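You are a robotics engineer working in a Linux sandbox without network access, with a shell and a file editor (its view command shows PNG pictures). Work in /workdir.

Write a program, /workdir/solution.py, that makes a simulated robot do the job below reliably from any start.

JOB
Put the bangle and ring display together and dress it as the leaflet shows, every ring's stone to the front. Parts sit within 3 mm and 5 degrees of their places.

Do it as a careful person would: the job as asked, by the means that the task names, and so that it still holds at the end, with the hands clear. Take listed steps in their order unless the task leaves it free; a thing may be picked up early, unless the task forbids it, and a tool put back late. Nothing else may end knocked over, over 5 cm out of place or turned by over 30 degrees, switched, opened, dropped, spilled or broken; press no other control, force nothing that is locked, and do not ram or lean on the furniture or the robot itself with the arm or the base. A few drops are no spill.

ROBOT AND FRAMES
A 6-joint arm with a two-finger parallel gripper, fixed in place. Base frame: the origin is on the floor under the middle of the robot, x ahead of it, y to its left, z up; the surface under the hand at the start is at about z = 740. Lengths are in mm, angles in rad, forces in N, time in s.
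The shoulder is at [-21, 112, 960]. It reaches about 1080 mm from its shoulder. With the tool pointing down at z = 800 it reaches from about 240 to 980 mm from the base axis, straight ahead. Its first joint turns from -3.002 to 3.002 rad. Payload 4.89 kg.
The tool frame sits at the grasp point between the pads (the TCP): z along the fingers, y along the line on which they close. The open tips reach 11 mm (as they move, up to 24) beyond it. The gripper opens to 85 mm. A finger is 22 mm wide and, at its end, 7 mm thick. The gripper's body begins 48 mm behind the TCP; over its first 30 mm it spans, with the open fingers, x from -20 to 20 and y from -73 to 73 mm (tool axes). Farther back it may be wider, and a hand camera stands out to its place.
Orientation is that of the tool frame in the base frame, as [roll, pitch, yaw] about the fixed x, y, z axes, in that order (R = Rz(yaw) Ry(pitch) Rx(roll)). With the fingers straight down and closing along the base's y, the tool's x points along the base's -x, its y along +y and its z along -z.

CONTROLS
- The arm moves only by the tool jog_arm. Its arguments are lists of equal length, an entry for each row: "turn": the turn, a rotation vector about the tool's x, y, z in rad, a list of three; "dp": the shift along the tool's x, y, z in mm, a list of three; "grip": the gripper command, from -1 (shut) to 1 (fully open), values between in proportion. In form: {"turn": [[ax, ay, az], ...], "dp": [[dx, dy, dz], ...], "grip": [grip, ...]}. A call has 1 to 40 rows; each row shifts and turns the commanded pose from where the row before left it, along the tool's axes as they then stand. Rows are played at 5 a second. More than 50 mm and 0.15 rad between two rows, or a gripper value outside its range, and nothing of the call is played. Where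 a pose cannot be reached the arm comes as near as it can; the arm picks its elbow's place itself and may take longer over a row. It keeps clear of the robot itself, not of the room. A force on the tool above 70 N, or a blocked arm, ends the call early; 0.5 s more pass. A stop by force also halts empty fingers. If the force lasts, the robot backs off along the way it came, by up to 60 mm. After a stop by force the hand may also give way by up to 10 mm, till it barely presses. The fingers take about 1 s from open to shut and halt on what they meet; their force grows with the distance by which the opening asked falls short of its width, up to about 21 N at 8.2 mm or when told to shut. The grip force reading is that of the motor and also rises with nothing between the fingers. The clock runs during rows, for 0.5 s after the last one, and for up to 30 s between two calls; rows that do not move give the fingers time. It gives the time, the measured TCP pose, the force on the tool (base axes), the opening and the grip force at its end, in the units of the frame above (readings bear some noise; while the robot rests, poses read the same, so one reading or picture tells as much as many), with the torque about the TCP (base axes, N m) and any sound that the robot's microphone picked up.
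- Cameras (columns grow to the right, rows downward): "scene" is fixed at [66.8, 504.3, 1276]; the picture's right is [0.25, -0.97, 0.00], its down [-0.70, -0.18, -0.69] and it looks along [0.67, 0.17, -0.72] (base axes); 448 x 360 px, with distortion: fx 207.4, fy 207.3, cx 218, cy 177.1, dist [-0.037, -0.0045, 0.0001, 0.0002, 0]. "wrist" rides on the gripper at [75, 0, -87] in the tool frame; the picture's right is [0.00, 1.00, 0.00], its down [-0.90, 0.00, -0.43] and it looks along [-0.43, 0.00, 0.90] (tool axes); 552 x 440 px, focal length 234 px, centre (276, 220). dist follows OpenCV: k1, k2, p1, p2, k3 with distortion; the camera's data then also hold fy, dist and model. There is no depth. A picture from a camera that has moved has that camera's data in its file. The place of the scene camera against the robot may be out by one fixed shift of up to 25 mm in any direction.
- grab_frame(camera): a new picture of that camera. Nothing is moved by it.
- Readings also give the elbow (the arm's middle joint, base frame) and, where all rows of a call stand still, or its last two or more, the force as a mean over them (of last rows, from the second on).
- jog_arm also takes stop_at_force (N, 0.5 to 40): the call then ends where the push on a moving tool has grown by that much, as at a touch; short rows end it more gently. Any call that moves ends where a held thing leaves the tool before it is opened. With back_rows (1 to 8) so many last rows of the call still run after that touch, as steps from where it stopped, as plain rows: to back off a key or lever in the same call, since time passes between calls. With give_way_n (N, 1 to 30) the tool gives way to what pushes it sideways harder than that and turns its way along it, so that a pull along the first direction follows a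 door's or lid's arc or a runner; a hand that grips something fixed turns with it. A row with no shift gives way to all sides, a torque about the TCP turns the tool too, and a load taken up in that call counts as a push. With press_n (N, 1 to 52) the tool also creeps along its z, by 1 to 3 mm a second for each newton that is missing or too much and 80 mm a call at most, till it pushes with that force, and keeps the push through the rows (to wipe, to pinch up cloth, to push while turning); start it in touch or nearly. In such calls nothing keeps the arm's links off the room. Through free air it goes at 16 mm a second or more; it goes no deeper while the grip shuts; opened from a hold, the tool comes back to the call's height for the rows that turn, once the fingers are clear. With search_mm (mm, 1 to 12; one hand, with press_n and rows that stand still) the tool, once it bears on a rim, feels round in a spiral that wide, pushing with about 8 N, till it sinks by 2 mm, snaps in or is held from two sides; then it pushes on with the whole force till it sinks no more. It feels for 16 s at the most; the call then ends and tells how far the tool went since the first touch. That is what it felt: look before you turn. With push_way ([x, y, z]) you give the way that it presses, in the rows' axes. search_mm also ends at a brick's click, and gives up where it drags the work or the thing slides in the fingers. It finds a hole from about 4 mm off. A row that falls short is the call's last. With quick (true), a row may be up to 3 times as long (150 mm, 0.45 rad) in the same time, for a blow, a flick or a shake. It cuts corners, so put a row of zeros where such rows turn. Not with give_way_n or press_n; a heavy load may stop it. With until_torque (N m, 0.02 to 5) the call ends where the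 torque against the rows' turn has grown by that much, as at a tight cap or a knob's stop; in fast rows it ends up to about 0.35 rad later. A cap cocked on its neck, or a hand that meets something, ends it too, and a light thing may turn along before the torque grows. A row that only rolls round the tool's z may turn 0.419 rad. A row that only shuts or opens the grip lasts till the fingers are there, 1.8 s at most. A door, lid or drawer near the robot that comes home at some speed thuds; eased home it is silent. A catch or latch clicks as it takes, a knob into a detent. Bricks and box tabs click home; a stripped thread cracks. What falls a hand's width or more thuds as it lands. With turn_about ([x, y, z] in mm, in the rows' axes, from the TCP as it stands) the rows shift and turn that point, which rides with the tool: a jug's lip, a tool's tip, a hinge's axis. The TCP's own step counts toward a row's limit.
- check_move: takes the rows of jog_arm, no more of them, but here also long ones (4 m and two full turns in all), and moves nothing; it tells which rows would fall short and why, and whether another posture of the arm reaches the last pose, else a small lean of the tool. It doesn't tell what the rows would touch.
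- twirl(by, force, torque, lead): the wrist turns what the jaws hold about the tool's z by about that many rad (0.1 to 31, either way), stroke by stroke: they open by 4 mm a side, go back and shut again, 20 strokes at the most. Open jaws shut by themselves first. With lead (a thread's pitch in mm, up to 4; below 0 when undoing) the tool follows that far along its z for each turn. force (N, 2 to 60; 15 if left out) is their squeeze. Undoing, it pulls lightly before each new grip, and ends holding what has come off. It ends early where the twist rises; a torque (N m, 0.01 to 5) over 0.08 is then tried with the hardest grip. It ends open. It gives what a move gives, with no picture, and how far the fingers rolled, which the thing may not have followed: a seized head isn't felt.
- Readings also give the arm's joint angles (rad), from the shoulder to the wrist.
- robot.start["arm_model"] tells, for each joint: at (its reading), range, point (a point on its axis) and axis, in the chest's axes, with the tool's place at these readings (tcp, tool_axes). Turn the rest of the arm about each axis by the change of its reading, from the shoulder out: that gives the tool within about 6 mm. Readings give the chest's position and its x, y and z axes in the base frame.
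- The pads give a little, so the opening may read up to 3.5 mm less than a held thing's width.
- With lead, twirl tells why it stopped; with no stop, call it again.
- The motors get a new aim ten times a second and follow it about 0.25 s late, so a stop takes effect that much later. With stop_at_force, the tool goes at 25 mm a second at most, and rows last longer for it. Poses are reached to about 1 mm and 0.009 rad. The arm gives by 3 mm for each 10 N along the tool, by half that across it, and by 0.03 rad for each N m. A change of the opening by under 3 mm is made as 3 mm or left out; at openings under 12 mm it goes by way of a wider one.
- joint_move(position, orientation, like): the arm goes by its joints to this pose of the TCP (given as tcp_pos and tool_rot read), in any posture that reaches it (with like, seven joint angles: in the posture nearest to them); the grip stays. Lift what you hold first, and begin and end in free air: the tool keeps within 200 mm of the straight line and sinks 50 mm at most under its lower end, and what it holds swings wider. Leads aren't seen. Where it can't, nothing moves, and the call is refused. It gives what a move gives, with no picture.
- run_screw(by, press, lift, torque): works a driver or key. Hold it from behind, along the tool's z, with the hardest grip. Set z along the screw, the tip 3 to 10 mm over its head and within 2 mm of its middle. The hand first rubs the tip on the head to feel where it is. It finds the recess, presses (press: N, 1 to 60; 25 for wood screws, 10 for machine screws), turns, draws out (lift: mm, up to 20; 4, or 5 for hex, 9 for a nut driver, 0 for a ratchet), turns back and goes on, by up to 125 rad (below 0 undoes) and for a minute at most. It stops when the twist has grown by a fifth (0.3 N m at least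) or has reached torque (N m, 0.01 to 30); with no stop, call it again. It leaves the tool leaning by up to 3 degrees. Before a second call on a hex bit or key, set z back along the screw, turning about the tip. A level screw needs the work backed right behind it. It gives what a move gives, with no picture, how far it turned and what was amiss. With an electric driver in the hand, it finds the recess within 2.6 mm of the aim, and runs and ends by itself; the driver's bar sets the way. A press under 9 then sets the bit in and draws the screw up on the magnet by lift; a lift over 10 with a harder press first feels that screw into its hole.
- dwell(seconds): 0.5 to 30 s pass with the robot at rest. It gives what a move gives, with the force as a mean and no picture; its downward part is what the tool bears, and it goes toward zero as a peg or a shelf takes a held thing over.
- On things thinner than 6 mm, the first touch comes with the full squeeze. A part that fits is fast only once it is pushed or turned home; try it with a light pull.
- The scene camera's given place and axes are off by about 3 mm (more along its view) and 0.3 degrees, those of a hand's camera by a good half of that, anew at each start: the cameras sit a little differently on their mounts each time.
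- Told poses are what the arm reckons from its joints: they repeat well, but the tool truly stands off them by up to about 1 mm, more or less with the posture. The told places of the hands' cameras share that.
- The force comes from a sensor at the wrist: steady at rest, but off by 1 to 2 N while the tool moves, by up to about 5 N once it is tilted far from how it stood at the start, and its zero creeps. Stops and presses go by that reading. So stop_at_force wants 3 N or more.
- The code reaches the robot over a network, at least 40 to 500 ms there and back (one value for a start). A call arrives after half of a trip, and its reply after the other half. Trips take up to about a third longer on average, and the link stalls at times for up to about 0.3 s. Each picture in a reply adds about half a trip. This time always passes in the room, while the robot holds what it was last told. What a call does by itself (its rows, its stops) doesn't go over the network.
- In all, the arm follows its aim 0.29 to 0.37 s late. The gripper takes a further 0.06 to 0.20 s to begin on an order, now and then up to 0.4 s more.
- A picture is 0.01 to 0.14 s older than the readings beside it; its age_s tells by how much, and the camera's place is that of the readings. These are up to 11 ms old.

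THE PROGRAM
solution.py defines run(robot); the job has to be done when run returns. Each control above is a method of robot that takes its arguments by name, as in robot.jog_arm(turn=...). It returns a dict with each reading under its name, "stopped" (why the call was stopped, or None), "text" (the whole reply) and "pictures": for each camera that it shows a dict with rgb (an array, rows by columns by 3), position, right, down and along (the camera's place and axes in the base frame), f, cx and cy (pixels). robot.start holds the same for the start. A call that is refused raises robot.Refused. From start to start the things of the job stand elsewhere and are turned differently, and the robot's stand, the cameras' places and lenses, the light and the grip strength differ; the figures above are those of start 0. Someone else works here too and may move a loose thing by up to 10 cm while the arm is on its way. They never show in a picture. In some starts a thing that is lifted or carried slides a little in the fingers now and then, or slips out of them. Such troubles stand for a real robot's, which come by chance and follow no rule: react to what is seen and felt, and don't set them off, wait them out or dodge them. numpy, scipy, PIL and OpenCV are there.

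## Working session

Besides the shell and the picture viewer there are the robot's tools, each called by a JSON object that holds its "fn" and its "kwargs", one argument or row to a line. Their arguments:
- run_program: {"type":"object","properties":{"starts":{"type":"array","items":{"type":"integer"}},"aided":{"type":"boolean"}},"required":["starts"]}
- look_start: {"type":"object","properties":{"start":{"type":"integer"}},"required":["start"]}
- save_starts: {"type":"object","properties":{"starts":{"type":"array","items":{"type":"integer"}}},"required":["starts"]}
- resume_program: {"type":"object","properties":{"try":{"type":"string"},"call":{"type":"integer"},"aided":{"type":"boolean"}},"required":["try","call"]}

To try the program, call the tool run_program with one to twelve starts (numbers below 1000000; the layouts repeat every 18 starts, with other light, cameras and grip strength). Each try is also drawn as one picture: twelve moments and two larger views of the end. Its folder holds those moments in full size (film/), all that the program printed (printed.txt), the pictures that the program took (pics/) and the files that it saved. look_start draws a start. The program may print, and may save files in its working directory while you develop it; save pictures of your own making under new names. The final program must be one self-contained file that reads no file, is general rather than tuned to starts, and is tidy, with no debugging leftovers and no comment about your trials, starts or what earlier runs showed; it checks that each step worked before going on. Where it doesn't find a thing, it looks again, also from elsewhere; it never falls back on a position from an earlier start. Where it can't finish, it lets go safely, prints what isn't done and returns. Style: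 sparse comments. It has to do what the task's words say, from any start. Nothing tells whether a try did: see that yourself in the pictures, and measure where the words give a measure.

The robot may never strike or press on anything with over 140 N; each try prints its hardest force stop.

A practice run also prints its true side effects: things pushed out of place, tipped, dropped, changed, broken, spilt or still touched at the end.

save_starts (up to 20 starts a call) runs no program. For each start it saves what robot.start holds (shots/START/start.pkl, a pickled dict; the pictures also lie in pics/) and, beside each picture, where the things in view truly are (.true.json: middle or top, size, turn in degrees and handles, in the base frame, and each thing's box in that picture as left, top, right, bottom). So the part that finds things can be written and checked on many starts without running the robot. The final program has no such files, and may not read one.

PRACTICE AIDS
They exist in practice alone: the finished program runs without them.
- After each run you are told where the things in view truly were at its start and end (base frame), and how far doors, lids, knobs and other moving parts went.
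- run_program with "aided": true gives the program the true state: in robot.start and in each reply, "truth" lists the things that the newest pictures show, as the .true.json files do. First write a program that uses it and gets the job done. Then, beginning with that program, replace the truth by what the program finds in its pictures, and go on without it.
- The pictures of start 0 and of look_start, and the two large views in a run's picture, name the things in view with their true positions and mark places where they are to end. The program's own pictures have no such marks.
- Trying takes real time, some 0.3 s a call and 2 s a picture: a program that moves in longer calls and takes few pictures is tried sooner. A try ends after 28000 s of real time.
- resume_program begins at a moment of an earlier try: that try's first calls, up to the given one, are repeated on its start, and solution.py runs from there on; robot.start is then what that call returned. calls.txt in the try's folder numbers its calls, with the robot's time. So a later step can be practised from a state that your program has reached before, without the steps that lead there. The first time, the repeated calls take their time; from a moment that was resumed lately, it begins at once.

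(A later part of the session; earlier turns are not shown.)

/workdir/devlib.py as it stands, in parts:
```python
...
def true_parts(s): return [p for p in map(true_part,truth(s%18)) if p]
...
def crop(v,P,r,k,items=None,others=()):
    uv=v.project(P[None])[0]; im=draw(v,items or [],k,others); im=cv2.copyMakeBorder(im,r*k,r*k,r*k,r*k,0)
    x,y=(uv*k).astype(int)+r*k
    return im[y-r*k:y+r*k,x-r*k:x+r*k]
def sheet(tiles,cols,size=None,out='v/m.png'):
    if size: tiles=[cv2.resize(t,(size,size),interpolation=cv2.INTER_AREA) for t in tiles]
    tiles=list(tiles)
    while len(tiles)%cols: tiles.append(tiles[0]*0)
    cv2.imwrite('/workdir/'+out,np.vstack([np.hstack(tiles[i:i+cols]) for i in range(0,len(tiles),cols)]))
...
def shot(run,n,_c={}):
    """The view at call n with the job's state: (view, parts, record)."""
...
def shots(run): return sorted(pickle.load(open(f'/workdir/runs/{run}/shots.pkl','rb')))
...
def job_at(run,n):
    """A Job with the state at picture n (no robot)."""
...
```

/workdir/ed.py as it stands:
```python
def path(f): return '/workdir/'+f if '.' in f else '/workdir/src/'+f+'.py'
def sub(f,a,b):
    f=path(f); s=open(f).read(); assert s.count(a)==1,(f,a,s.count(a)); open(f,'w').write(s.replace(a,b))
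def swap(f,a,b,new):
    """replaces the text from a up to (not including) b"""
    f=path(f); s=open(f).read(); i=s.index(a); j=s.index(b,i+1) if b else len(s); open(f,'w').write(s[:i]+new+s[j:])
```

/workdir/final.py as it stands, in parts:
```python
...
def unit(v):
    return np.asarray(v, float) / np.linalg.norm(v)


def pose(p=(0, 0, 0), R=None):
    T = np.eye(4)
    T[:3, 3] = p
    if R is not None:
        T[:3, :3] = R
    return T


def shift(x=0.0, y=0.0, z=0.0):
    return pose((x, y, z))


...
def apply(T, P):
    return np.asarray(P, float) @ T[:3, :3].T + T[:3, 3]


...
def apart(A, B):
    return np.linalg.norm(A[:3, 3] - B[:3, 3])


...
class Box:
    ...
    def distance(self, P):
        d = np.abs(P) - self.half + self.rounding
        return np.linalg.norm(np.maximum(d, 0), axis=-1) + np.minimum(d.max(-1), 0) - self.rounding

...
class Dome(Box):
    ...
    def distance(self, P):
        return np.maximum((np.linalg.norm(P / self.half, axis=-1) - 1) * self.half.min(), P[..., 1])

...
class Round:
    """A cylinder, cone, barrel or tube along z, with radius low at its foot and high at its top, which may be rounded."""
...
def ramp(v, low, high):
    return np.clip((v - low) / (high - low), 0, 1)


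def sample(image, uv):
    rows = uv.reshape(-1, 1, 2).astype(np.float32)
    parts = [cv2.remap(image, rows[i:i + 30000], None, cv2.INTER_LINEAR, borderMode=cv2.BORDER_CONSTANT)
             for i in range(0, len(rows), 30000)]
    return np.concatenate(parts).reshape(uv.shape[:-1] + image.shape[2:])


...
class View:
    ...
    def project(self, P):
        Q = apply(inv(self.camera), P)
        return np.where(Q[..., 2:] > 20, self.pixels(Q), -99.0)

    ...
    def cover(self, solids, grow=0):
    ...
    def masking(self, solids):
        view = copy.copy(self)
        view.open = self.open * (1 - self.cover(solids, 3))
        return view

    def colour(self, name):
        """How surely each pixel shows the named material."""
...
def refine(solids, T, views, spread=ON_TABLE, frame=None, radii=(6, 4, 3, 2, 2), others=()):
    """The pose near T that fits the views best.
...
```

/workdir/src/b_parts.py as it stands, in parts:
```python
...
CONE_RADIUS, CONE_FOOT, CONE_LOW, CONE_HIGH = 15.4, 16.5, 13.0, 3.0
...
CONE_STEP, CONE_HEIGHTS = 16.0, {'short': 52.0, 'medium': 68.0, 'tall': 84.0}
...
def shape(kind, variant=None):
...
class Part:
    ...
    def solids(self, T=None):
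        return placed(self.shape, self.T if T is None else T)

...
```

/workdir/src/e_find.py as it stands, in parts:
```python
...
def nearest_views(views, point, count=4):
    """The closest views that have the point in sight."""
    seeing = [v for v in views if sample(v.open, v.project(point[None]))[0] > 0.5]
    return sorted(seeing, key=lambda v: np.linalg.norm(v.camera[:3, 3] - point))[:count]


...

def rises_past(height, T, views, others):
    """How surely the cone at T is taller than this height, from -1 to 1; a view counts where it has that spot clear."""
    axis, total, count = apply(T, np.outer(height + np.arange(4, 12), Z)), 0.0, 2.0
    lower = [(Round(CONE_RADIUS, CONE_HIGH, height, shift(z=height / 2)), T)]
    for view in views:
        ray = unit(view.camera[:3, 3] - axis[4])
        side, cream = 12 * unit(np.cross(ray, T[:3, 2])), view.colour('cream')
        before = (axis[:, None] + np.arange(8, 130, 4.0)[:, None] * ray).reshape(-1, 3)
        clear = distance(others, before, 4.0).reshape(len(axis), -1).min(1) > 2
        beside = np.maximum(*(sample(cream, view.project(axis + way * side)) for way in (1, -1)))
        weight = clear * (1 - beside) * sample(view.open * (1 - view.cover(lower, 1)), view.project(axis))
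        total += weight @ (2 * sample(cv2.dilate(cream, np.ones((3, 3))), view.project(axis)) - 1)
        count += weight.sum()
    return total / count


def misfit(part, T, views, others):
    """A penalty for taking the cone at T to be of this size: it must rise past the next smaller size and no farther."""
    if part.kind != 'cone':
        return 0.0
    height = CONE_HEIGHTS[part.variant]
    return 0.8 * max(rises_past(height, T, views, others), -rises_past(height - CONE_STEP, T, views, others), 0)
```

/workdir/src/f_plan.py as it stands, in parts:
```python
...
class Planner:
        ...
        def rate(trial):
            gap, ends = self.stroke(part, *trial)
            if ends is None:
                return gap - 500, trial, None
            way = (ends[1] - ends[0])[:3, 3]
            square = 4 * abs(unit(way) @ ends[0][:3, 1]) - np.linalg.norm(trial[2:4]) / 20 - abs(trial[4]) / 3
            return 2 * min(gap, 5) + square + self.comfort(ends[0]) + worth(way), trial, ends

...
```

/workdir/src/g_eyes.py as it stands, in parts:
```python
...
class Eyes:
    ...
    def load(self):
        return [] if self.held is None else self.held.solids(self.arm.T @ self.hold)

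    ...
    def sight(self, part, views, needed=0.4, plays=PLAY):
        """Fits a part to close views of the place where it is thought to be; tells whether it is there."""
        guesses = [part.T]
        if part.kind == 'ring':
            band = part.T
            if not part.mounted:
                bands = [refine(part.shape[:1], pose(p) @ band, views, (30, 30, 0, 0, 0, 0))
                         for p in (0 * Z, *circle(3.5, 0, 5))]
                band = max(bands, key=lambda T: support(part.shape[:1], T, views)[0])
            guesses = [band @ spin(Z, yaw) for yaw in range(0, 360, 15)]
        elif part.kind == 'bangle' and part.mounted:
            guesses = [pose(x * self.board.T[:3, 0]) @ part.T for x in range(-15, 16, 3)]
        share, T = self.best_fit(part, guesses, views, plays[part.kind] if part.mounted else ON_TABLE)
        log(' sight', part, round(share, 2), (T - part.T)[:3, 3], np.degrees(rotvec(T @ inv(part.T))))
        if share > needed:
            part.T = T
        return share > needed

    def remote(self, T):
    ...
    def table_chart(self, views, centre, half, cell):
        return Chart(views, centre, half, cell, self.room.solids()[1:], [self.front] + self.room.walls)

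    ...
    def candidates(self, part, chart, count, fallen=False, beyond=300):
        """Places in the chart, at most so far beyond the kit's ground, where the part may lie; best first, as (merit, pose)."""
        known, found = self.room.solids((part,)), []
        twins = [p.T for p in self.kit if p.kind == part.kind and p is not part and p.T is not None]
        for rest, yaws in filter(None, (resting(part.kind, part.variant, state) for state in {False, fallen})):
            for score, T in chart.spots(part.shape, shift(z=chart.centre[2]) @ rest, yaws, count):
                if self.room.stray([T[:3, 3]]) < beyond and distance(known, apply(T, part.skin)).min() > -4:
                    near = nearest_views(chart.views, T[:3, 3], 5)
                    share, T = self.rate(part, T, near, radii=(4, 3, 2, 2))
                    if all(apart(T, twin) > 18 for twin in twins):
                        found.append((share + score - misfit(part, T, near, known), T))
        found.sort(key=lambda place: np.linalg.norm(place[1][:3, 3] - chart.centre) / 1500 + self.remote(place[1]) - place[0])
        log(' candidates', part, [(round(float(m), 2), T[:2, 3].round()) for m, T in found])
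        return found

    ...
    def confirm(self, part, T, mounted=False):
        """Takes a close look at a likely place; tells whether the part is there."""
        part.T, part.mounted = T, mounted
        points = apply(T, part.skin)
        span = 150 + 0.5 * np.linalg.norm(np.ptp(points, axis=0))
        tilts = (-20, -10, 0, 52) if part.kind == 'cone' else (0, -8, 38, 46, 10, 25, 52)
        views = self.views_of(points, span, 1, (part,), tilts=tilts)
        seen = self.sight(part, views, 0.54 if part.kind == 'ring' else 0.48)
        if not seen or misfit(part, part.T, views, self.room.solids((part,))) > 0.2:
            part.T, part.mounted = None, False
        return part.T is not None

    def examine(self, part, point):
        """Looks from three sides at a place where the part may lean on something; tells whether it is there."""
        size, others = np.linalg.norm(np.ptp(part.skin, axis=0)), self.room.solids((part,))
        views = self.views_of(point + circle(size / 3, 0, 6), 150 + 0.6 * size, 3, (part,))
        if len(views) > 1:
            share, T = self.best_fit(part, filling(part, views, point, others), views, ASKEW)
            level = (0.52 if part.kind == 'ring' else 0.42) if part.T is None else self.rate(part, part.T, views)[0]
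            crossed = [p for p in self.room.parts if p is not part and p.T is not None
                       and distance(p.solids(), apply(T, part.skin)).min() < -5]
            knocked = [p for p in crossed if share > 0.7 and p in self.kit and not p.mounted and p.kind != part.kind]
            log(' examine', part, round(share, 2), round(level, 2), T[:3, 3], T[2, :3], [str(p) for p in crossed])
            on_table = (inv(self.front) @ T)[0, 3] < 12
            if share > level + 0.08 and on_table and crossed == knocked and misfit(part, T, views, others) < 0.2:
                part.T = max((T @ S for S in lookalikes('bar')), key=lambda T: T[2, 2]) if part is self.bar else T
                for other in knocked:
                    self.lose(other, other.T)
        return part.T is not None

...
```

```bash
cd /workdir && cat > t_size2.py <<'E'
from devlib import *
import sys,collections
C=collections.Counter(); bad=[]
for run in sys.argv[1:]:
  for n in shots(run)[14::2]:
    v=None
    r=pickle.load(open(f'runs/{run}/shots.pkl','rb'))[n] if False else None
    v,parts,r=shot(run,n)
    if r['held'] is not None: v=v.masking(parts[r['held']].solids())
    for t in r['truth'] or []:
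        if not t['name'].endswith('cone') or t.get('tilt',0)>2: continue
        size=t['name'].split()[0]; c=np.array(t['centre']); T=pose(c-Z*CONE_HEIGHTS[size]/2)
        if min(abs(T[2,3]-740),abs(T[2,3]-770))>1.5: continue
        if np.linalg.norm(v.camera[:3,3]-c)>260 or sample(v.open,v.project(c[None]))[0]<.5: continue
        if r['held'] is not None and apart(parts[r['held']].T,T)<40: continue
        others=[s for p in parts if p.T is not None and not (p.kind=='cone' and apart(p.T,T)<15) for s in p.solids()]
        for s in CONE_HEIGHTS:
            p=Part('cone',s); F=refine(p.shape,T,[v],(5,5,0,0,0,0),None,(7,5,3,2,2),others)
            m=misfit(p,F,[v],others)
            k=('right' if s==size else 'wrong', 'none' if m<.05 else 'weak' if m<.2 else 'mid' if m<.4 else 'strong')
            C[k]+=1
            if s==size and m>=.05: bad.append((run,n,size,round(float(m),2),c.round().tolist()))
print(sorted(C.items())); print(bad)
E
(python t_size2.py 038_start45 038_start46 038_start47 > a.txt &  python t_size2.py 038_start38 038_start49 038_start50 > b.txt; wait); cat a.txt b.txt
```

```text
[(('right', 'mid'), 1), (('right', 'none'), 452), (('right', 'strong'), 17), (('right', 'weak'), 3), (('wrong', 'mid'), 22), (('wrong', 'none'), 149), (('wrong', 'strong'), 761), (('wrong', 'weak'), 14)]
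[('038_start45', 335, 'short', 0.59, [190.0, 592.0, 796.0]), ('038_start45', 344, 'short', 0.64, [189.0, 592.0, 796.0]), ('038_start45', 356, 'tall', 0.45, [71.0, 641.0, 782.0]), ('038_start45', 364, 'tall', 0.46, [71.0, 641.0, 782.0]), ('038_start45', 370, 'tall', 0.64, [71.0, 641.0, 782.0]), ('038_start45', 410, 'tall', 0.64, [228.0, 551.0, 812.0]), ('038_start45', 433, 'tall', 0.53, [228.0, 551.0, 812.0]), ('038_start45', 454, 'medium', 0.57, [265.0, 509.0, 804.0]), ('038_start45', 454, 'medium', 0.06, [304.0, 469.0, 804.0]), ('038_start46', 381, 'tall', 0.07, [318.0, 348.0, 812.0]), ('038_start46', 381, 'medium', 0.63, [350.0, 394.0, 804.0]), ('038_start47', 350, 'medium', 0.64, [374.0, 569.0, 804.0]), ('038_start47', 350, 'tall', 0.64, [332.0, 605.0, 812.0]), ('038_start47', 393, 'medium', 0.48, [374.0, 569.0, 804.0]), ('038_start47', 393, 'tall', 0.48, [332.0, 605.0, 812.0]), ('038_start47', 393, 'medium', 0.52, [289.0, 641.0, 804.0]), ('038_start47', 436, 'medium', 0.09, [374.0, 569.0, 804.0]), ('038_start47', 458, 'medium', 0.41, [374.0, 569.0, 804.0]), ('038_start47', 458, 'tall', 0.27, [331.0, 605.0, 812.0]), ('038_start47', 458, 'short', 0.56, [246.0, 678.0, 796.0]), ('038_start47', 478, 'medium', 0.43, [289.0, 641.0, 804.0])]
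[(('right', 'none'), 257), (('right', 'strong'), 4), (('right', 'weak'), 1), (('wrong', 'mid'), 16), (('wrong', 'none'), 98), (('wrong', 'strong'), 403), (('wrong', 'weak'), 7)]
[('038_start38', 332, 'short', 0.19, [256.0, 502.0, 796.0]), ('038_start38', 379, 'medium', 0.64, [291.0, 457.0, 804.0]), ('038_start49', 416, 'medium', 0.62, [449.0, 544.0, 804.0]), ('038_start49', 439, 'tall', 0.56, [411.0, 503.0, 812.0]), ('038_start50', 398, 'medium', 0.56, [409.0, 535.0, 804.0])]
```

```bash
cd /workdir && cat > t_size3.py <<'E'
from devlib import *
L=[('038_start45', 335, 'short', 0.59, [190.0, 592.0, 796.0]),('038_start45', 356, 'tall', 0.45, [71.0, 641.0, 782.0]),('038_start45', 370, 'tall', 0.64, [71.0, 641.0, 782.0]),('038_start46', 381, 'medium', 0.63, [350.0, 394.0, 804.0]), ('038_start47', 350, 'medium', 0.64, [374.0, 569.0, 804.0]), ('038_start47', 393, 'tall', 0.48, [332.0, 605.0, 812.0]), ('038_start47', 458, 'short', 0.56, [246.0, 678.0, 796.0]),('038_start47', 478, 'medium', 0.43, [289.0, 641.0, 804.0]),('038_start38', 379, 'medium', 0.64, [291.0, 457.0, 804.0]), ('038_start49', 416, 'medium', 0.62, [449.0, 544.0, 804.0]), ('038_start49', 439, 'tall', 0.56, [411.0, 503.0, 812.0]), ('038_start50', 398, 'medium', 0.56, [409.0, 535.0, 804.0])]
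tiles=[]
for run,n,size,m,c in L:
    v,parts,r=shot(run,n); c=np.array(c); h=CONE_HEIGHTS[size]; T=pose(c-Z*h/2)
    others=[s for p in parts if p.T is not None and not (p.kind=='cone' and apart(p.T,T)<15) for s in p.solids()]
    F=refine(shape('cone',size),T,[v],(5,5,0,0,0,0),None,(7,5,3,2,2),others)
    a=crop(v,c+Z*15,70,2,[(shape('cone',size),F)])
    cv2.putText(a,f'{n} {size} {rises_past(h-16,F,[v],others):.1f} {rises_past(h,F,[v],others):.1f}',(3,14),0,.5,(0,0,255),1)
    tiles.append(a)
sheet(tiles,6,260)
E
python t_size3.py
```

```text
(no output)
```

View /workdir/v/m.png

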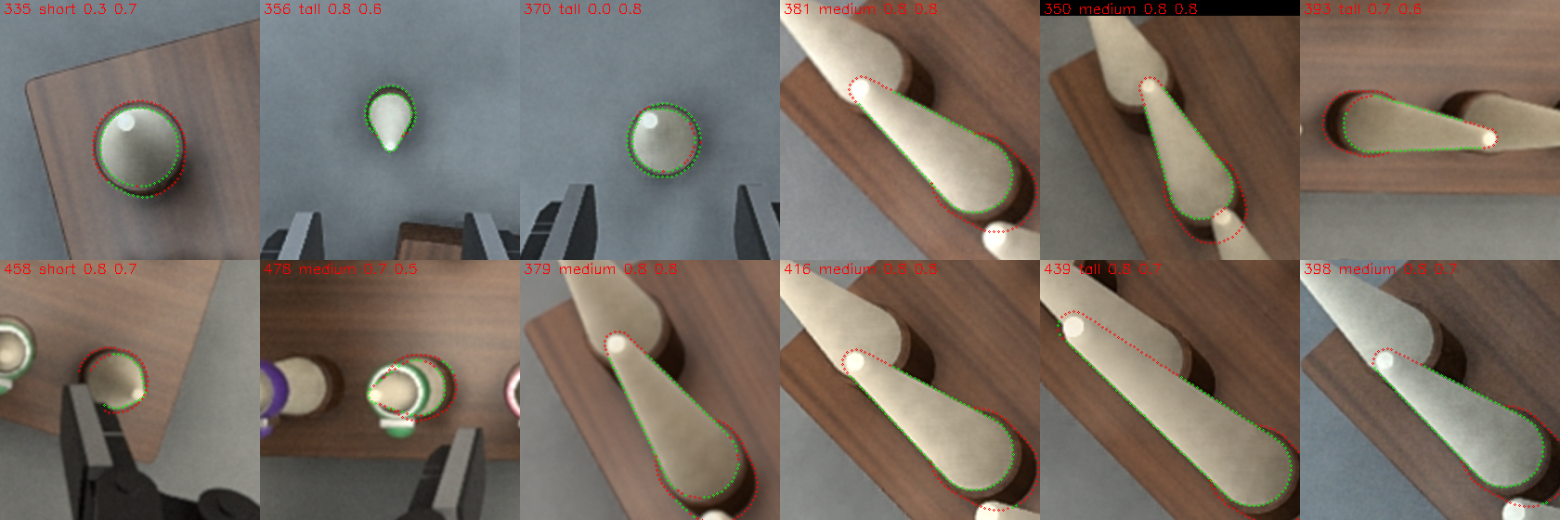

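```bash
cd /workdir && PYTHONPATH=. python - <<'E'
from ed import *
swap('e_find','def rises_past(','def misfit(','''def rises_past(height, T, views, others):
    """How surely the cone at T is taller than this height, from -1 to 1; a view counts where it has that spot clear."""
    axis, total, count = apply(T, np.outer(height + np.arange(5, 13), Z)), 0.0, 2.0
    alike = [(Round(CONE_RADIUS, CONE_HIGH, height, shift(z=height / 2)), T)]
    alike += [(s, at) for s, at in others if s.colour == 'cream']
    for view in views:
        ray, cream = unit(view.camera[:3, 3] - axis[4]), view.colour('cream')
        across = np.cross(ray, T[:3, 2])
        before = (axis[:, None] + np.arange(8, 130, 4.0)[:, None] * ray).reshape(-1, 3)
        clear = distance(others, before, 4.0).reshape(len(axis), -1).min(1) > 2
        beside = np.maximum(*(sample(cream, view.project(axis + step * unit(across))) for step in (12, -12)))
        weight = clear * (1 - beside) * ramp(np.linalg.norm(across), 0.3, 0.5)
        weight *= sample(view.open * (1 - view.cover(alike, 2)), view.project(axis))
        total += weight @ (2 * sample(cv2.dilate(cream, np.ones((3, 3))), view.project(axis)) - 1)
        count += weight.sum()
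    return total / count


''')
E
(python t_size2.py 038_start45 038_start46 038_start47 > a.txt &  python t_size2.py 038_start38 038_start49 038_start50 > b.txt; wait); cat a.txt b.txt
```

```text
[(('right', 'mid'), 3), (('right', 'none'), 468), (('right', 'weak'), 2), (('wrong', 'mid'), 15), (('wrong', 'none'), 174), (('wrong', 'strong'), 752), (('wrong', 'weak'), 5)]
[('038_start45', 489, 'short', 0.08, [342.0, 427.0, 796.0]), ('038_start47', 393, 'medium', 0.26, [374.0, 569.0, 804.0]), ('038_start47', 458, 'tall', 0.08, [331.0, 605.0, 812.0]), ('038_start47', 458, 'short', 0.28, [246.0, 678.0, 796.0]), ('038_start47', 478, 'medium', 0.21, [289.0, 641.0, 804.0])]
[(('right', 'none'), 262), (('wrong', 'mid'), 11), (('wrong', 'none'), 99), (('wrong', 'strong'), 410), (('wrong', 'weak'), 4)]
[]
```

```bash
cd /workdir && PYTHONPATH=. python - <<'E'
from ed import *
sub('g_eyes','''        if share > needed:
            part.T = T
        return share > needed
''','''        there = share > needed and not misfit(part, T, views, self.room.solids((part,)))
        if there:
            part.T = T
        return there
''')
sub('g_eyes','''        seen = self.sight(part, views, 0.54 if part.kind == 'ring' else 0.48)
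        if not seen or misfit(part, part.T, views, self.room.solids((part,))) > 0.2:
''','''        if not self.sight(part, views, 0.54 if part.kind == 'ring' else 0.48):
''')
sub('g_eyes',"misfit(part, T, views, others) < 0.2:","not misfit(part, T, views, others):")
sub('g_eyes',"found.append((share + score - misfit(part, T, near, known), T))","found.append((share + score - 0.7 * misfit(part, T, near, known), T))")
swap('e_find','def misfit(',None,'''def misfit(part, T, views, others):
    """Whether the views show the cone at T to be of another size: it must rise past the next smaller one and no farther."""
    if part.kind != 'cone':
        return False
    height = CONE_HEIGHTS[part.variant]
    return max(rises_past(height, T, views, others), -rises_past(height - CONE_STEP, T, views, others)) > 0.4
''')
E
cat > t_size4.py <<'E'
from devlib import *
import sys
def log(*a): pass
import devlib; devlib.log=log
for run in sys.argv[1:]:
    if not os.path.exists(f'runs/{run}/shots.pkl'): continue
    ns=shots(run); S=pickle.load(open(f'runs/{run}/shots.pkl','rb'))
    if ns[0]>5: continue
    J,v,r=job_at(run,ns[16]); k=int(run.split('start')[1])
    V=[shot(run,n)[0] for n in ns[:16]]
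    J.room.ground=S[ns[14]]['ground']
    J.kit_all=J.kit
    for p in J.kit: p.T=None
    centre=J.board.T[:3,3]; chart=J.table_chart(V,centre,620,3); out=[]
    tp=[p for p in true_parts(k) if p.kind=='cone']
    for p in tp: pass
    for part in J.kit[:2]+J.cones:
        f=J.candidates(part,chart,8 if part.kind=='cone' else 3,beyond=400)
        if f and f[0][0]>.7: part.T=f[0][1]
        if part.kind=='cone':
            def who(T): 
                q=min(tp,key=lambda p:apart(p.T,T)); return q.variant if apart(q.T,T)<12 else None
            right=[m for m,T in f if who(T)==part.variant]; wrong=[m for m,T in f if who(T)!=part.variant]
            out.append('%s%s %.2f/%.2f'%(part.variant[0],'' if part.T is not None and who(part.T)==part.variant else ' BAD',max(right,default=0),max(wrong,default=0)))
    print(run,out,flush=True)
E
ls runs/*/shots.pkl | sed 's/runs.//; s/.shots.pkl//' | awk -F_start '{k=$2%18; a[k]=$0} END{for(k in a) print a[k]}' | tr '\n' ' '
```

```text
022_start0 029_start1 038_start38 027_start3 036_start22 033_start5 029_start6 031_start25 031_start26 038_start45 038_start46 038_start47 031_start30 038_start49 038_start50 021_start15 021_start16 021_start17 
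```

```bash
cd /workdir && (timeout 550 python t_size4.py 022_start0 029_start1 038_start38 027_start3 031_start22 030_start5 029_start6 031_start25 031_start26 > a.txt 2>&1 & timeout 550 python t_size4.py 038_start45 038_start46 038_start47 031_start30 038_start49 038_start50 021_start15 021_start16 021_start17 > b.txt 2>&1; wait); cat a.txt b.txt | grep -v candidates | cut -c1-200
```

```text
022_start0 ['s 1.35/0.50', 'm 1.35/0.49', 't 1.30/0.46', 'm 1.35/0.38', 's 1.35/-0.34']
029_start1 ['s 1.28/0.40', 'm 1.26/0.37', 't 1.15/0.31', 'm 1.16/0.27', 's 1.18/-0.28']
038_start38 ['s 1.18/0.30', 'm 1.10/0.31', 't 1.07/0.23', 'm 1.04/0.25', 's 1.17/0.00']
031_start22 ['s 1.41/0.50', 'm 1.37/1.18', 't 1.36/0.47', 'm 1.31/1.18', 's 1.33/-0.34']
030_start5 ['s 1.39/0.58', 'm 1.40/0.55', 't 1.37/0.51', 'm 1.37/0.46', 's 1.39/-0.32']
029_start6 ['s 1.05/0.27', 'm 1.06/0.90', 't 0.95/0.93', 'm 0.96/0.90', 's 1.01/-0.33']
031_start25 ['s 1.20/0.46', 'm 1.24/0.49', 't 1.27/0.40', 'm 1.24/0.33', 's 1.18/-0.38']
031_start26 ['s 1.24/0.43', 'm 1.28/0.46', 't 1.28/0.33', 'm 1.22/0.37', 's 1.22/0.00']
038_start45 ['s 1.21/0.42', 'm BAD 1.20/1.18', 't BAD 0.00/1.05', 'm 1.20/0.23', 's 1.02/-0.34']
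038_start46 ['s 1.30/0.52', 'm 1.28/0.37', 't BAD 1.23/1.18', 'm BAD 0.00/0.37', 's 1.30/0.32']
038_start47 ['s 1.23/0.50', 'm 1.33/1.03', 't 1.12/0.33', 'm 1.23/1.03', 's 1.21/-0.32']
031_start30 ['s 1.31/0.45', 'm 1.35/1.18', 't 1.33/0.38', 'm 1.25/0.37', 's 1.31/-0.32']
038_start49 ['s 1.19/0.50', 'm 1.30/0.39', 't 1.19/0.44', 'm 1.27/0.39', 's 1.16/-0.33']
038_start50 ['s 1.20/0.37', 'm 1.16/0.38', 't 1.07/0.25', 'm 1.02/0.38', 's 1.19/0.00']
021_start15 ['s 1.22/0.39', 'm 1.16/0.41', 't 1.19/0.31', 'm 1.16/0.32', 's 1.22/0.34']
021_start16 ['s 1.10/0.27', 'm 1.03/0.26', 't BAD 0.30/0.91', 'm BAD 0.00/0.26', 's 1.07/0.20']
021_start17 ['s 1.32/0.47', 'm 1.29/1.21', 't 1.27/0.47', 'm 1.27/0.41', 's 1.26/0.32']
```

```bash
cd /workdir && cat > t_size5.py <<'E'
from devlib import *
import devlib; devlib.log=lambda *a:None
tiles=[]
for run,size in (('038_start45','medium'),('038_start46','tall'),('021_start16','tall'),('029_start6','tall'),('031_start22','medium')):
    ns=shots(run); J,v,r=job_at(run,ns[16]); k=int(run.split('start')[1])
    V=[shot(run,n)[0] for n in ns[:16]]
    for p in J.kit: p.T=None
    for q in true_parts(k):
        if q.kind!='cone' or q.variant==size or q.variant=='short': continue
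        near=nearest_views(V,q.T[:3,3],5); p=Part('cone',size); sh,T=J.rate(p,q.T,near,radii=(4,3,2,2)); h=CONE_HEIGHTS[size]
        O=J.room.solids()
        print(run,q.variant,'as',size,(T-q.T)[:2,3].round(1),round(rises_past(68,T,near,O),2),[round(float(rises_past(68,T,[w],O)),2) for w in near])
        if abs(rises_past(68,T,near,O))<.45:
            for w in near: tiles.append(crop(w,q.T[:3,3]+Z*50,45,3,[(p.shape,T)]))
            while len(tiles)%5: tiles.append(tiles[0]*0)
sheet(tiles,10,150)
E
python t_size5.py
```

```text
038_start45 tall as medium [-0.2 -2.5] 0.0 [0.0, 0.0, 0.0, 0.0, 0.0]
038_start46 medium as tall [ 1.8 -0.1] 0.11 [0.0, 0.39, -0.08, 0.0, 0.0]
038_start46 medium as tall [ 1.1 -0.4] -0.84 [-0.8, -0.8, 0.0, 0.13, 0.0]
021_start16 medium as tall [1.6 0.1] -0.37 [-0.05, 0.01, -0.26, 0.0, -0.8]
021_start16 medium as tall [0.6 1. ] -0.68 [-0.2, -0.73, -0.42, 0.0, -0.8]
029_start6 medium as tall [-0.5 -3.1] -0.8 [0.0, 0.0, 0.0, 0.0, -0.8]
029_start6 medium as tall [ 1.5 -3.9] -0.22 [0.0, 0.6, -0.18, 0.0, -0.58]
031_start22 tall as medium [-1.4 -0.8] 0.91 [0.0, 0.8, 0.72, 0.8]Traceback (most recent call last):
  File "/workdir/t_size5.py", line 16, in <module>
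    sheet(tiles,10,150)
    ~~~~~^^^^^^^^^^^^^^
  File "/workdir/devlib.py", line 57, in sheet
    if size: tiles=[cv2.resize(t,(size,size),interpolation=cv2.INTER_AREA) for t in tiles]
                    ~~~~~~~~~~^^^^^^^^^^^^^^^^^^^^^^^^^^^^^^^^^^^^^^^^^^^^
cv2.error: OpenCV(4.12.0) /io/opencv/modules/imgproc/src/resize.cpp:4208: error: (-215:Assertion failed) !ssize.empty() in function 'resize'
```

View /workdir/v/m.png

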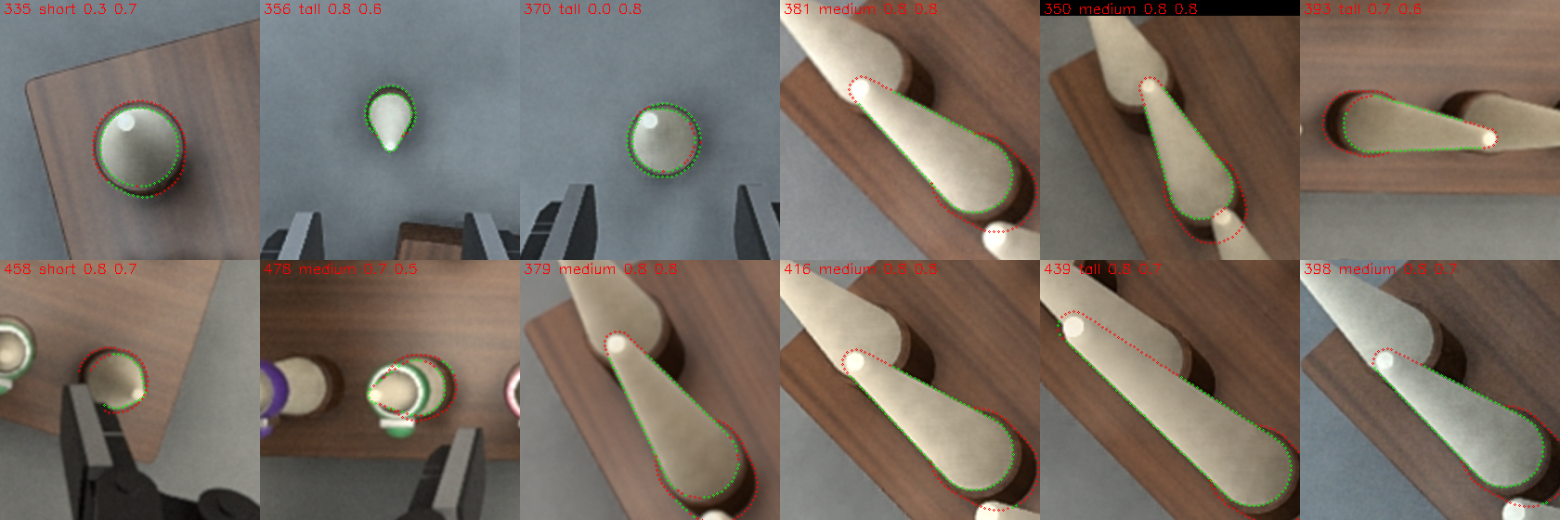

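```bash
cd /workdir && cat src/f_plan.py; grep -n "def gap" -A22 src/c_arm.py
```

```text
# ---------------------------------------------------------------- grasps and plans

DOWN = spin(X, 180)
WRIST_AND_CAMERA = np.array([(0, 0, -240.0), (80, 0, -97)])


class Grasp:
    """A hold on a part; a positive tilt leans the hand back so that its camera is uppermost."""

    def __init__(self, contact, tilt, span, depth, side=0.0, merit=0.0, slack=12.0):
        self.at = contact @ DOWN @ spin(Y, tilt) @ shift(side, 0, depth - tip(span))
        self.span, self.opening, self.merit = span, min(span + slack, 85.0), merit
        self.shut = self.at

    def like(self, at):
        grasp = copy.copy(self)
        grasp.at = at
        return grasp


def low(height, tilt):
    """Depth and side offset that bring the pads' lowest corner this far below the contact."""
    s, c = abs(np.sin(np.radians(tilt))), np.cos(np.radians(tilt))
    edge = 11.0 if abs(tilt) < 12 else min(11.0, height / (s + c) * (1.4 if abs(tilt) < 30 else 1.0))
    return (height - edge * s) / c, np.sign(tilt) * (11 - edge)


@lru_cache(None)
def grasps(kind, variant, use):
    """The holds for fitting a part, or for merely moving it."""
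    here = np.eye(4)
    if kind == 'post':
        found = [Grasp(shift(z=z), t - 90, 28, *low(12, t), -((t - 45) / 8) ** 2 - abs(z) / 30)
                 for t in (45, 36, 52, 25) for z in (0, 20, -20)]
        if use == 'move':
            found += [Grasp(spin(Y, 90), t, 28, *low(12, t), 1) for t in (0, 20)]
            # Rolled for more reach; the post turns square to the pads as they shut.
            for roll in (9, -9, 16, -16, 23, -23):
                grasp = Grasp(spin(Y, 90), 0, 28, 11 - abs(roll) / 3, 0, -abs(roll) / 4, 13)
                found.append(grasp.like(spin(Z, roll) @ grasp.at))
        return found
    if kind == 'bar':
        found = [Grasp(here, t, BLOCK, *low(16, t), -abs(t) / 10) for t in (0, 15, -15, 28)]
        if use == 'move':
            found += [Grasp(shift(x) @ spin(X, face + roll), t, 2 * BAR_RADIUS, depth, 0, -1 - abs(roll) / 20 - t / 20, 9)
                      for x in (-42, 42) for t in (0, 15, 28) for face in range(0, 360, 90)
                      for roll, depth in ((18, 7 - t / 8), (-18, 7 - t / 8), (28, 4 - t / 8), (-28, 4 - t / 8))]
        return found
    if kind == 'bangle':
        if use == 'fit':
            return [Grasp(here, 90 + t, 2 * BANGLE_RADIUS, 12, 0, -abs(t) / 8) for t in (0, 15, -15)]
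        tilts = (45, 50, 40) if use == 'hang' else (0, 20, 45)
        return [Grasp(here, t, 2 * BANGLE_RADIUS, *low(6, t), -abs(t - tilts[0]) / 10) for t in tilts]
    if kind == 'cone':
        tilts = (28, 36, 44, 51, 58, -45) + ((20,) if variant != 'tall' else ())
        found = [Grasp(shift(z=9), t, 2 * CONE_RADIUS, *low(7.2, t), -abs(t - 28) / 10) for t in tilts]
        if use == 'move':
            found += [Grasp(shift(z=9), t, 2 * CONE_RADIUS, 8, 0, -4)
                      for t in (75, 90, 105, 120, 135, 150, -60, -75, -90, -105, -120, -135)]
        return found
    if kind == 'ring':
        holds = list(itertools.product((-90, 90), (0, 10, -10, 22, -22), (0, 18, -18)))
        if use == 'move':
            # With the hand leaning away from the stone, the pads clear it however they are skewed.
            holds += [(yaw, t, skew) for yaw, side in ((-90, 1), (90, -1)) for t in (35 * side, 48 * side)
                      for skew in (0, 20, -20, 40, -40)]
            holds += [(yaw, t, 0) for yaw, side in ((-90, -1), (90, 1)) for t in (35 * side, 48 * side)]
        found = [Grasp(spin(Z, yaw + skew), t, 2 * RING_RADIUS, *low(3.3, t), -abs(t) / 6 - abs(skew) / 6 - (yaw > 0), 9)
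                 for yaw, t, skew in holds]
        # In a tight spot any hold will do, even one across the stone.
        for yaw, t in itertools.product(range(0, 360, 15), (0, 8, 16, 26, 38, 50, -10, -22, -38)) if use == 'move' else ():
            stone = max(0, 19 * abs(np.cos(np.radians(yaw))) + 3 - RING_RADIUS - 3 * abs(np.cos(np.radians(yaw))))
            contact = spin(Z, yaw) @ shift(0, -np.sign(np.cos(np.radians(yaw))) * stone / 2)
            found.append(Grasp(contact, t, 2 * RING_RADIUS + stone / 2, *low(3.3, t), -20, 8 + stone / 2))
        return found
    return []


def drawn_off(T):
    return shift(z=6) @ T @ shift(z=-30)


class Planner:
    """Chooses holds and postures that keep clear of everything."""

    def __init__(self, arm, room):
        self.arm, self.room, self.links = arm, room, arm.links

    def comfort(self, *poses):
        """Merit of poses taken in one go: within easy reach, over known ground and near the present posture."""
        postures = [self.links.inverse(T) for T in poses]
        if not all(self.room.allows(q, 0.02) and q[2] > 0.12 for q in postures) or np.ptp(np.array(postures)[:, 5]) > 1.5:
            return None
        strays = [self.room.stray(apply(T, WRIST_AND_CAMERA)) for T in poses]
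        return -max(10 * max(0.6 - q[2], 0) + 8 * max(abs(q[5]) - 2.7, 0) + 8 * max(abs(np.cos(q[4])) - 0.75, 0)
                    + 20 * max(0.2 - self.links.mast_room(q), 0) + stray / 12 + 0.25 * abs(q[5] - self.arm.q[5])
                    for q, stray in zip(postures, strays))

    def stance(self, part, grasp, poses, ways=(), base=(), best=-30.0):
        """The best of these part poses for the hand to hold it in, as (merit, pose), or None.

        The hand must be free to leave backwards, and to come by each of the shifts in ways.
        """
        things = self.room.solids((part, *base))
        under = [s for p in base for s in p.solids()]
        rated = []
        for P in poses:
            T = P @ grasp.at
            if T[2, 2] < -0.25:
                ease = self.comfort(T, T @ shift(z=-60), *(pose(w) @ T for w in ways))
                if ease is not None:
                    rated.append((ease, P, T))
        found = None
        for ease, P, T in sorted(rated, key=lambda r: -r[0]):
            if ease + 12 <= best:
                break
            gap = 12.0
            for W, width in ((T, grasp.opening), (T, grasp.span), (T @ shift(z=-30), grasp.opening),
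                             (T @ shift(z=-60), grasp.opening), *((pose(w) @ T, grasp.span) for w in ways)):
                clear, table = self.room.gap(W, width, things)
                if table < 0.6 or under and self.room.gap(W, width, under)[0] < 0.6:
                    clear = -99.0
                gap = min(gap, clear)
                if gap < 0.5 or ease + self.worth(gap) <= best:
                    break
            else:
                best = ease + self.worth(gap)
                found = best, P
        return found

    @staticmethod
    def worth(gap):
        return 12 - (12 - gap) ** 2 / 12

    def transfer(self, part, use, goals, ways, base, start=None, off=25 * Z):
        """The best grasp to take a part off and to one of the goals, as (merit, grasp, pose now, pose then)."""
        turns = symmetries(part.kind)
        now = [(part.T if start is None else start) @ S for S in turns]
        rests_on = [p for p in self.room.parts if p is not part and p.T is not None and p.kind in ('board', 'bar', 'cone')
                    and (p.mounted or p.kind == 'board') and distance(p.solids(), apply(now[0], part.skin)).min() < 4]
        best = None
        for grasp in sorted(grasps(part.kind, part.variant, use), key=lambda g: -g.merit):
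            floor = -30.0 if best is None else best[0] - grasp.merit - 12
            pick = self.stance(part, grasp, now, [off], rests_on, floor)
            if pick is None:
                continue
            floor = -30.0 if best is None else best[0] - grasp.merit - pick[0]
            place = self.stance(part, grasp.like(grasp.shut), [G @ S for G in goals for S in turns], ways, base, floor)
            if place is not None:
                best = pick[0] + place[0] + grasp.merit, grasp, pick[1], place[1]
        return best

    def slide(self, part, goal, rise):
        """Like transfer, for a bangle that is lifted by rise and shifted along the bar without being turned."""
        way, turns = (goal - part.T)[:3, 3], symmetries(part.kind)
        ways = [rise * Z, way / 2 + rise * Z, way + rise * Z, way]
        plans = [(found[0] + grasp.merit, grasp, found[1]) for grasp in grasps(part.kind, part.variant, 'fit')
                 for found in [self.stance(part, grasp, [part.T @ S for S in turns], ways)] if found]
        if not plans:
            return None
        merit, grasp, now = max(plans, key=lambda plan: plan[0])
        return merit, grasp, now, most_like(now, goal, part.kind)

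    def fingering(self, part, way, T, aside):
        """Puts the shut fingers, turned as in T, behind the part, into a bangle, or on top of a ring that is on its edge."""
        points, tips = apply(part.T, part.skin), apply(T, SHUT_TIPS)
        spot = points.mean(0) + np.cross(Z, way) * aside + way * 18 * (part.kind == 'bangle')
        spot[2] = points[:, 2].min() + min(0.28 * np.ptp(points[:, 2]), 7)
        if on_edge(part):
            spot = part.T[:3, 3] + RING_RADIUS * Z
        T = pose(spot - (*tips[tips[:, 2] < tips[:, 2].min() + 2].mean(0)[:2], tips[:, 2].min())) @ T
        while not on_edge(part) and (gap := distance(part.solids(), apply(T, hand_skin(0)[0]), 4.0).min()) < 4:
            T = pose(way * (gap - 5)) @ T
        return T

    def stroke(self, part, yaw, roll, lean_x, lean_y, aside):
        """A push of the part towards yaw: the room for it, and the tool poses at its two ends."""
        things, points = self.room.solids((part,)), apply(part.T, part.skin)
        way, T = apply(spin(Z, yaw), X), nudge(np.array([0, 0, 0, lean_x, lean_y, 0])) @ spin(Z, roll) @ DOWN
        if T[2, 2] > -0.22 or abs(aside) > 14:
            return -99.0, None
        T = self.fingering(part, way, T, aside)

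        def clearance(S):
            if self.comfort(drawn_off(S), S) is None:
                return -99.0
            gap = min(self.room.gap(S, 0, things)) + 1.5
            return gap if gap < 0 else min(gap, self.room.gap(drawn_off(S), 0, things)[0] + 1.5)

        def borne(length):
            return distance(things, points.mean(0, keepdims=True) + way * length - 10 * Z)[0] < 0

        # A part turns aside from what it grazes, so only its core has to pass; a ring is kept from falling off the board.
        core = points + (points.mean(0) - points) * (0.4, 0.4, 0) + 4 * Z
        gap, ends = clearance(T), None
        for length in range(15, 26 if on_edge(part) else 96, 10) if gap > 0 else ():
            end = pose(way * length) @ T
            ahead = min(clearance(end), distance(things, core + way * (length - 5)).min())
            if ahead < 0 or part.kind == 'ring' and borne(0) and not borne(length + 5):
                return (gap, ends) if ends else (min(ahead, 0), None)
            ends = T, end
        return gap, ends

    def best_stroke(self, part, worth):
        """Searches at random, and then round the best finds, for a push; worth(shift) rates where it takes the part."""
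        random, rated = np.random.default_rng(), []

        def rate(trial):
            gap, ends = self.stroke(part, *trial)
            if ends is None:
                return gap - 500, trial, None
            way = (ends[1] - ends[0])[:3, 3]
            square = 4 * abs(unit(way) @ ends[0][:3, 1]) - np.linalg.norm(trial[2:4]) / 20 - abs(trial[4]) / 3
            return 2 * min(gap, 5) + square + self.comfort(ends[0]) + worth(way), trial, ends

        # Each sector of directions is searched by itself, so that a narrow way out is not lost to an easy, poor one.
        for yaw in range(0, 360, 45):
            found, trials = [], random.uniform((yaw, 0, -75, -75, -14), (yaw + 45, 360, 75, 75, 14), (150, 5))
            for spread in (20, 14, 10, 7, 5, 3, 0):
                found = sorted(found + [rate(trial) for trial in trials], key=lambda find: -find[0])[:6]
                trials = [trial + random.normal(0, spread, 5) * (1, 1, 0.6, 0.6, 0.3) for _, trial, _ in found * 6]
            rated.append(found[0])
        log(' shove', part, [(round(m), t.round(), e and (e[1] - e[0])[:2, 3].round()) for m, t, e in [max(rated, key=lambda f: f[0])]])
        return max(rated, key=lambda find: find[0])[2]

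    def viewpoint(self, points, span, load, ignore, shunned, yaws=range(0, 360, 20), tilts=(25, 10, 40, 52)):
        """A tool pose whose camera has the points in plain view from span away, unlike the shunned poses."""
        target = (points.min(0) + points.max(0)) / 2
        sight = apply(self.arm.mount, (0, -0.15 * span, span))
        solids, screens = self.room.solids(), self.room.solids(ignore)
        rated = []
        for yaw, (rank, tilt) in itertools.product(yaws, enumerate(tilts)):
            T = pose(target) @ spin(Z, yaw) @ DOWN @ spin(Y, tilt) @ pose(-sight)
            ease, marks = self.comfort(T), apply(T, np.vstack([WRIST_AND_CAMERA, 24 * Z]))
            # Tall things may stand beyond the kit's ground, so the hand stays high there.
            if ease is not None and all(p[2] > TABLE + 340 or self.room.stray([p]) < 110 for p in marks):
                like = sum(np.exp(-(np.linalg.norm(rotvec(inv(S) @ T)) / 1.2) ** 2) for S in shunned)
                rated.append((ease - 0.9 * rank - 12 * like, T))
        best, found = -60.0, None
        points = points[::max(len(points) // 16, 1)]
        for ease, T in sorted(rated, key=lambda r: -r[0]):
            if ease <= best:
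                break
            gap = min(self.room.gap(T, self.arm.width, solids, load))
            if gap > 10 and (load is None or apply(T, load)[:, 2].min() > TABLE + 40):
                eye = apply(T, self.arm.mount[:3, 3])
                rays = points[:, None] + (eye - points)[:, None] * np.linspace(0.04, 0.9, 40)[:, None]
                hidden = (distance(screens, rays.reshape(-1, 3), 1.0).reshape(len(points), -1).min(1) < 0).mean()
                merit = ease - 15 * hidden - max(25 - gap, 0) / 4
                if merit > best:
                    best, found = merit, T
        return found
204:    def gap(self, T, width, solids, load=None, q=None):
205-        """Least clearance of arm, hand and load at the tool pose T: from things, and from the table."""
206-        q = self.links.inverse(T) if q is None else q
207-        if q is None:
208-            return -99.0, -99.0
209-        points, room = hand_skin(int(round(width)))
210-        P = apply(T, points)
211-        things, table = (distance(solids, P) - room).min(), (P[:, 2] - room).min() - TABLE
212-        if load is not None:
213-            L = apply(T, load)
214-            things = min(things, distance(solids, L).min())
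215-            P = np.vstack([P[::5], L[::3]])
216-        else:
217-            P = P[::5]
218-        inner, forearm, outer = self.links.spheres(q)
219-        C, r = (np.concatenate(v) for v in zip(inner, forearm, outer))
220-        things = min(things, (distance(solids, C[4:], 130.0) - r[4:]).min() - 4)
221-        table = min(table, (C[4:, 2] - r[4:]).min() - TABLE - 12)
222-        for W in self.walls:
223-            things = min(things, W[:3, 3] @ W[:3, 0] - max((P @ W[:3, 0]).max(), (C @ W[:3, 0] + r).max()) - 10)
224-        for A, spare, (B, radii) in ((P, 12, inner), (P, 8, forearm), (outer[0], 60, inner)):
225-            things = min(things, (np.linalg.norm(A[:, None] - B, axis=2) - radii).min() - spare)
226-        return things, table
--
251:    def gaps(self, q):
252-        T = self.links.forward(q)
253-        things, table = self.room.gap(T, self.width, self.solids, self.load, q)
254-        if self.load is not None:
255-            table = min(table, apply(T, self.load)[:, 2].min() - TABLE)
256-        return T[:3, 3], things, table
257-
258-    def free(self, q):
259-        """Whether a posture has room enough; close to the ends it needs little more than they have."""
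260-        point, things, table = self.gaps(q)
261-        room = min(self.MARGIN, *(0.7 * min(*gaps, self.MARGIN) - 1.5 + 0.12 * np.linalg.norm(point - end)
262-                                  for end, *gaps in self.ends))
263-        rise = min(self.height, *(above - 30 + 0.8 * np.linalg.norm((point - end)[:2]) for end, _, above in self.ends))
264-        return things >= room and table >= max(room, rise) and self.room.allows(q, self.spare)
265-
266-    def passable(self, a, b):
267-        key = a.tobytes() + b.tobytes()
268-        if key not in self.known:
269-            turn = np.abs(b - a)
270-            length = apart(self.links.forward(a), self.links.forward(b)) + 130 * turn[3:].sum() + 150 * turn[:3].sum()
271-            n = int(length / 22) + 2
272-            self.known[key] = all(self.free(a + (b - a) * i / n) for i in sorted(range(1, n), key=lambda i: i % 4))
273-        return self.known[key]
```

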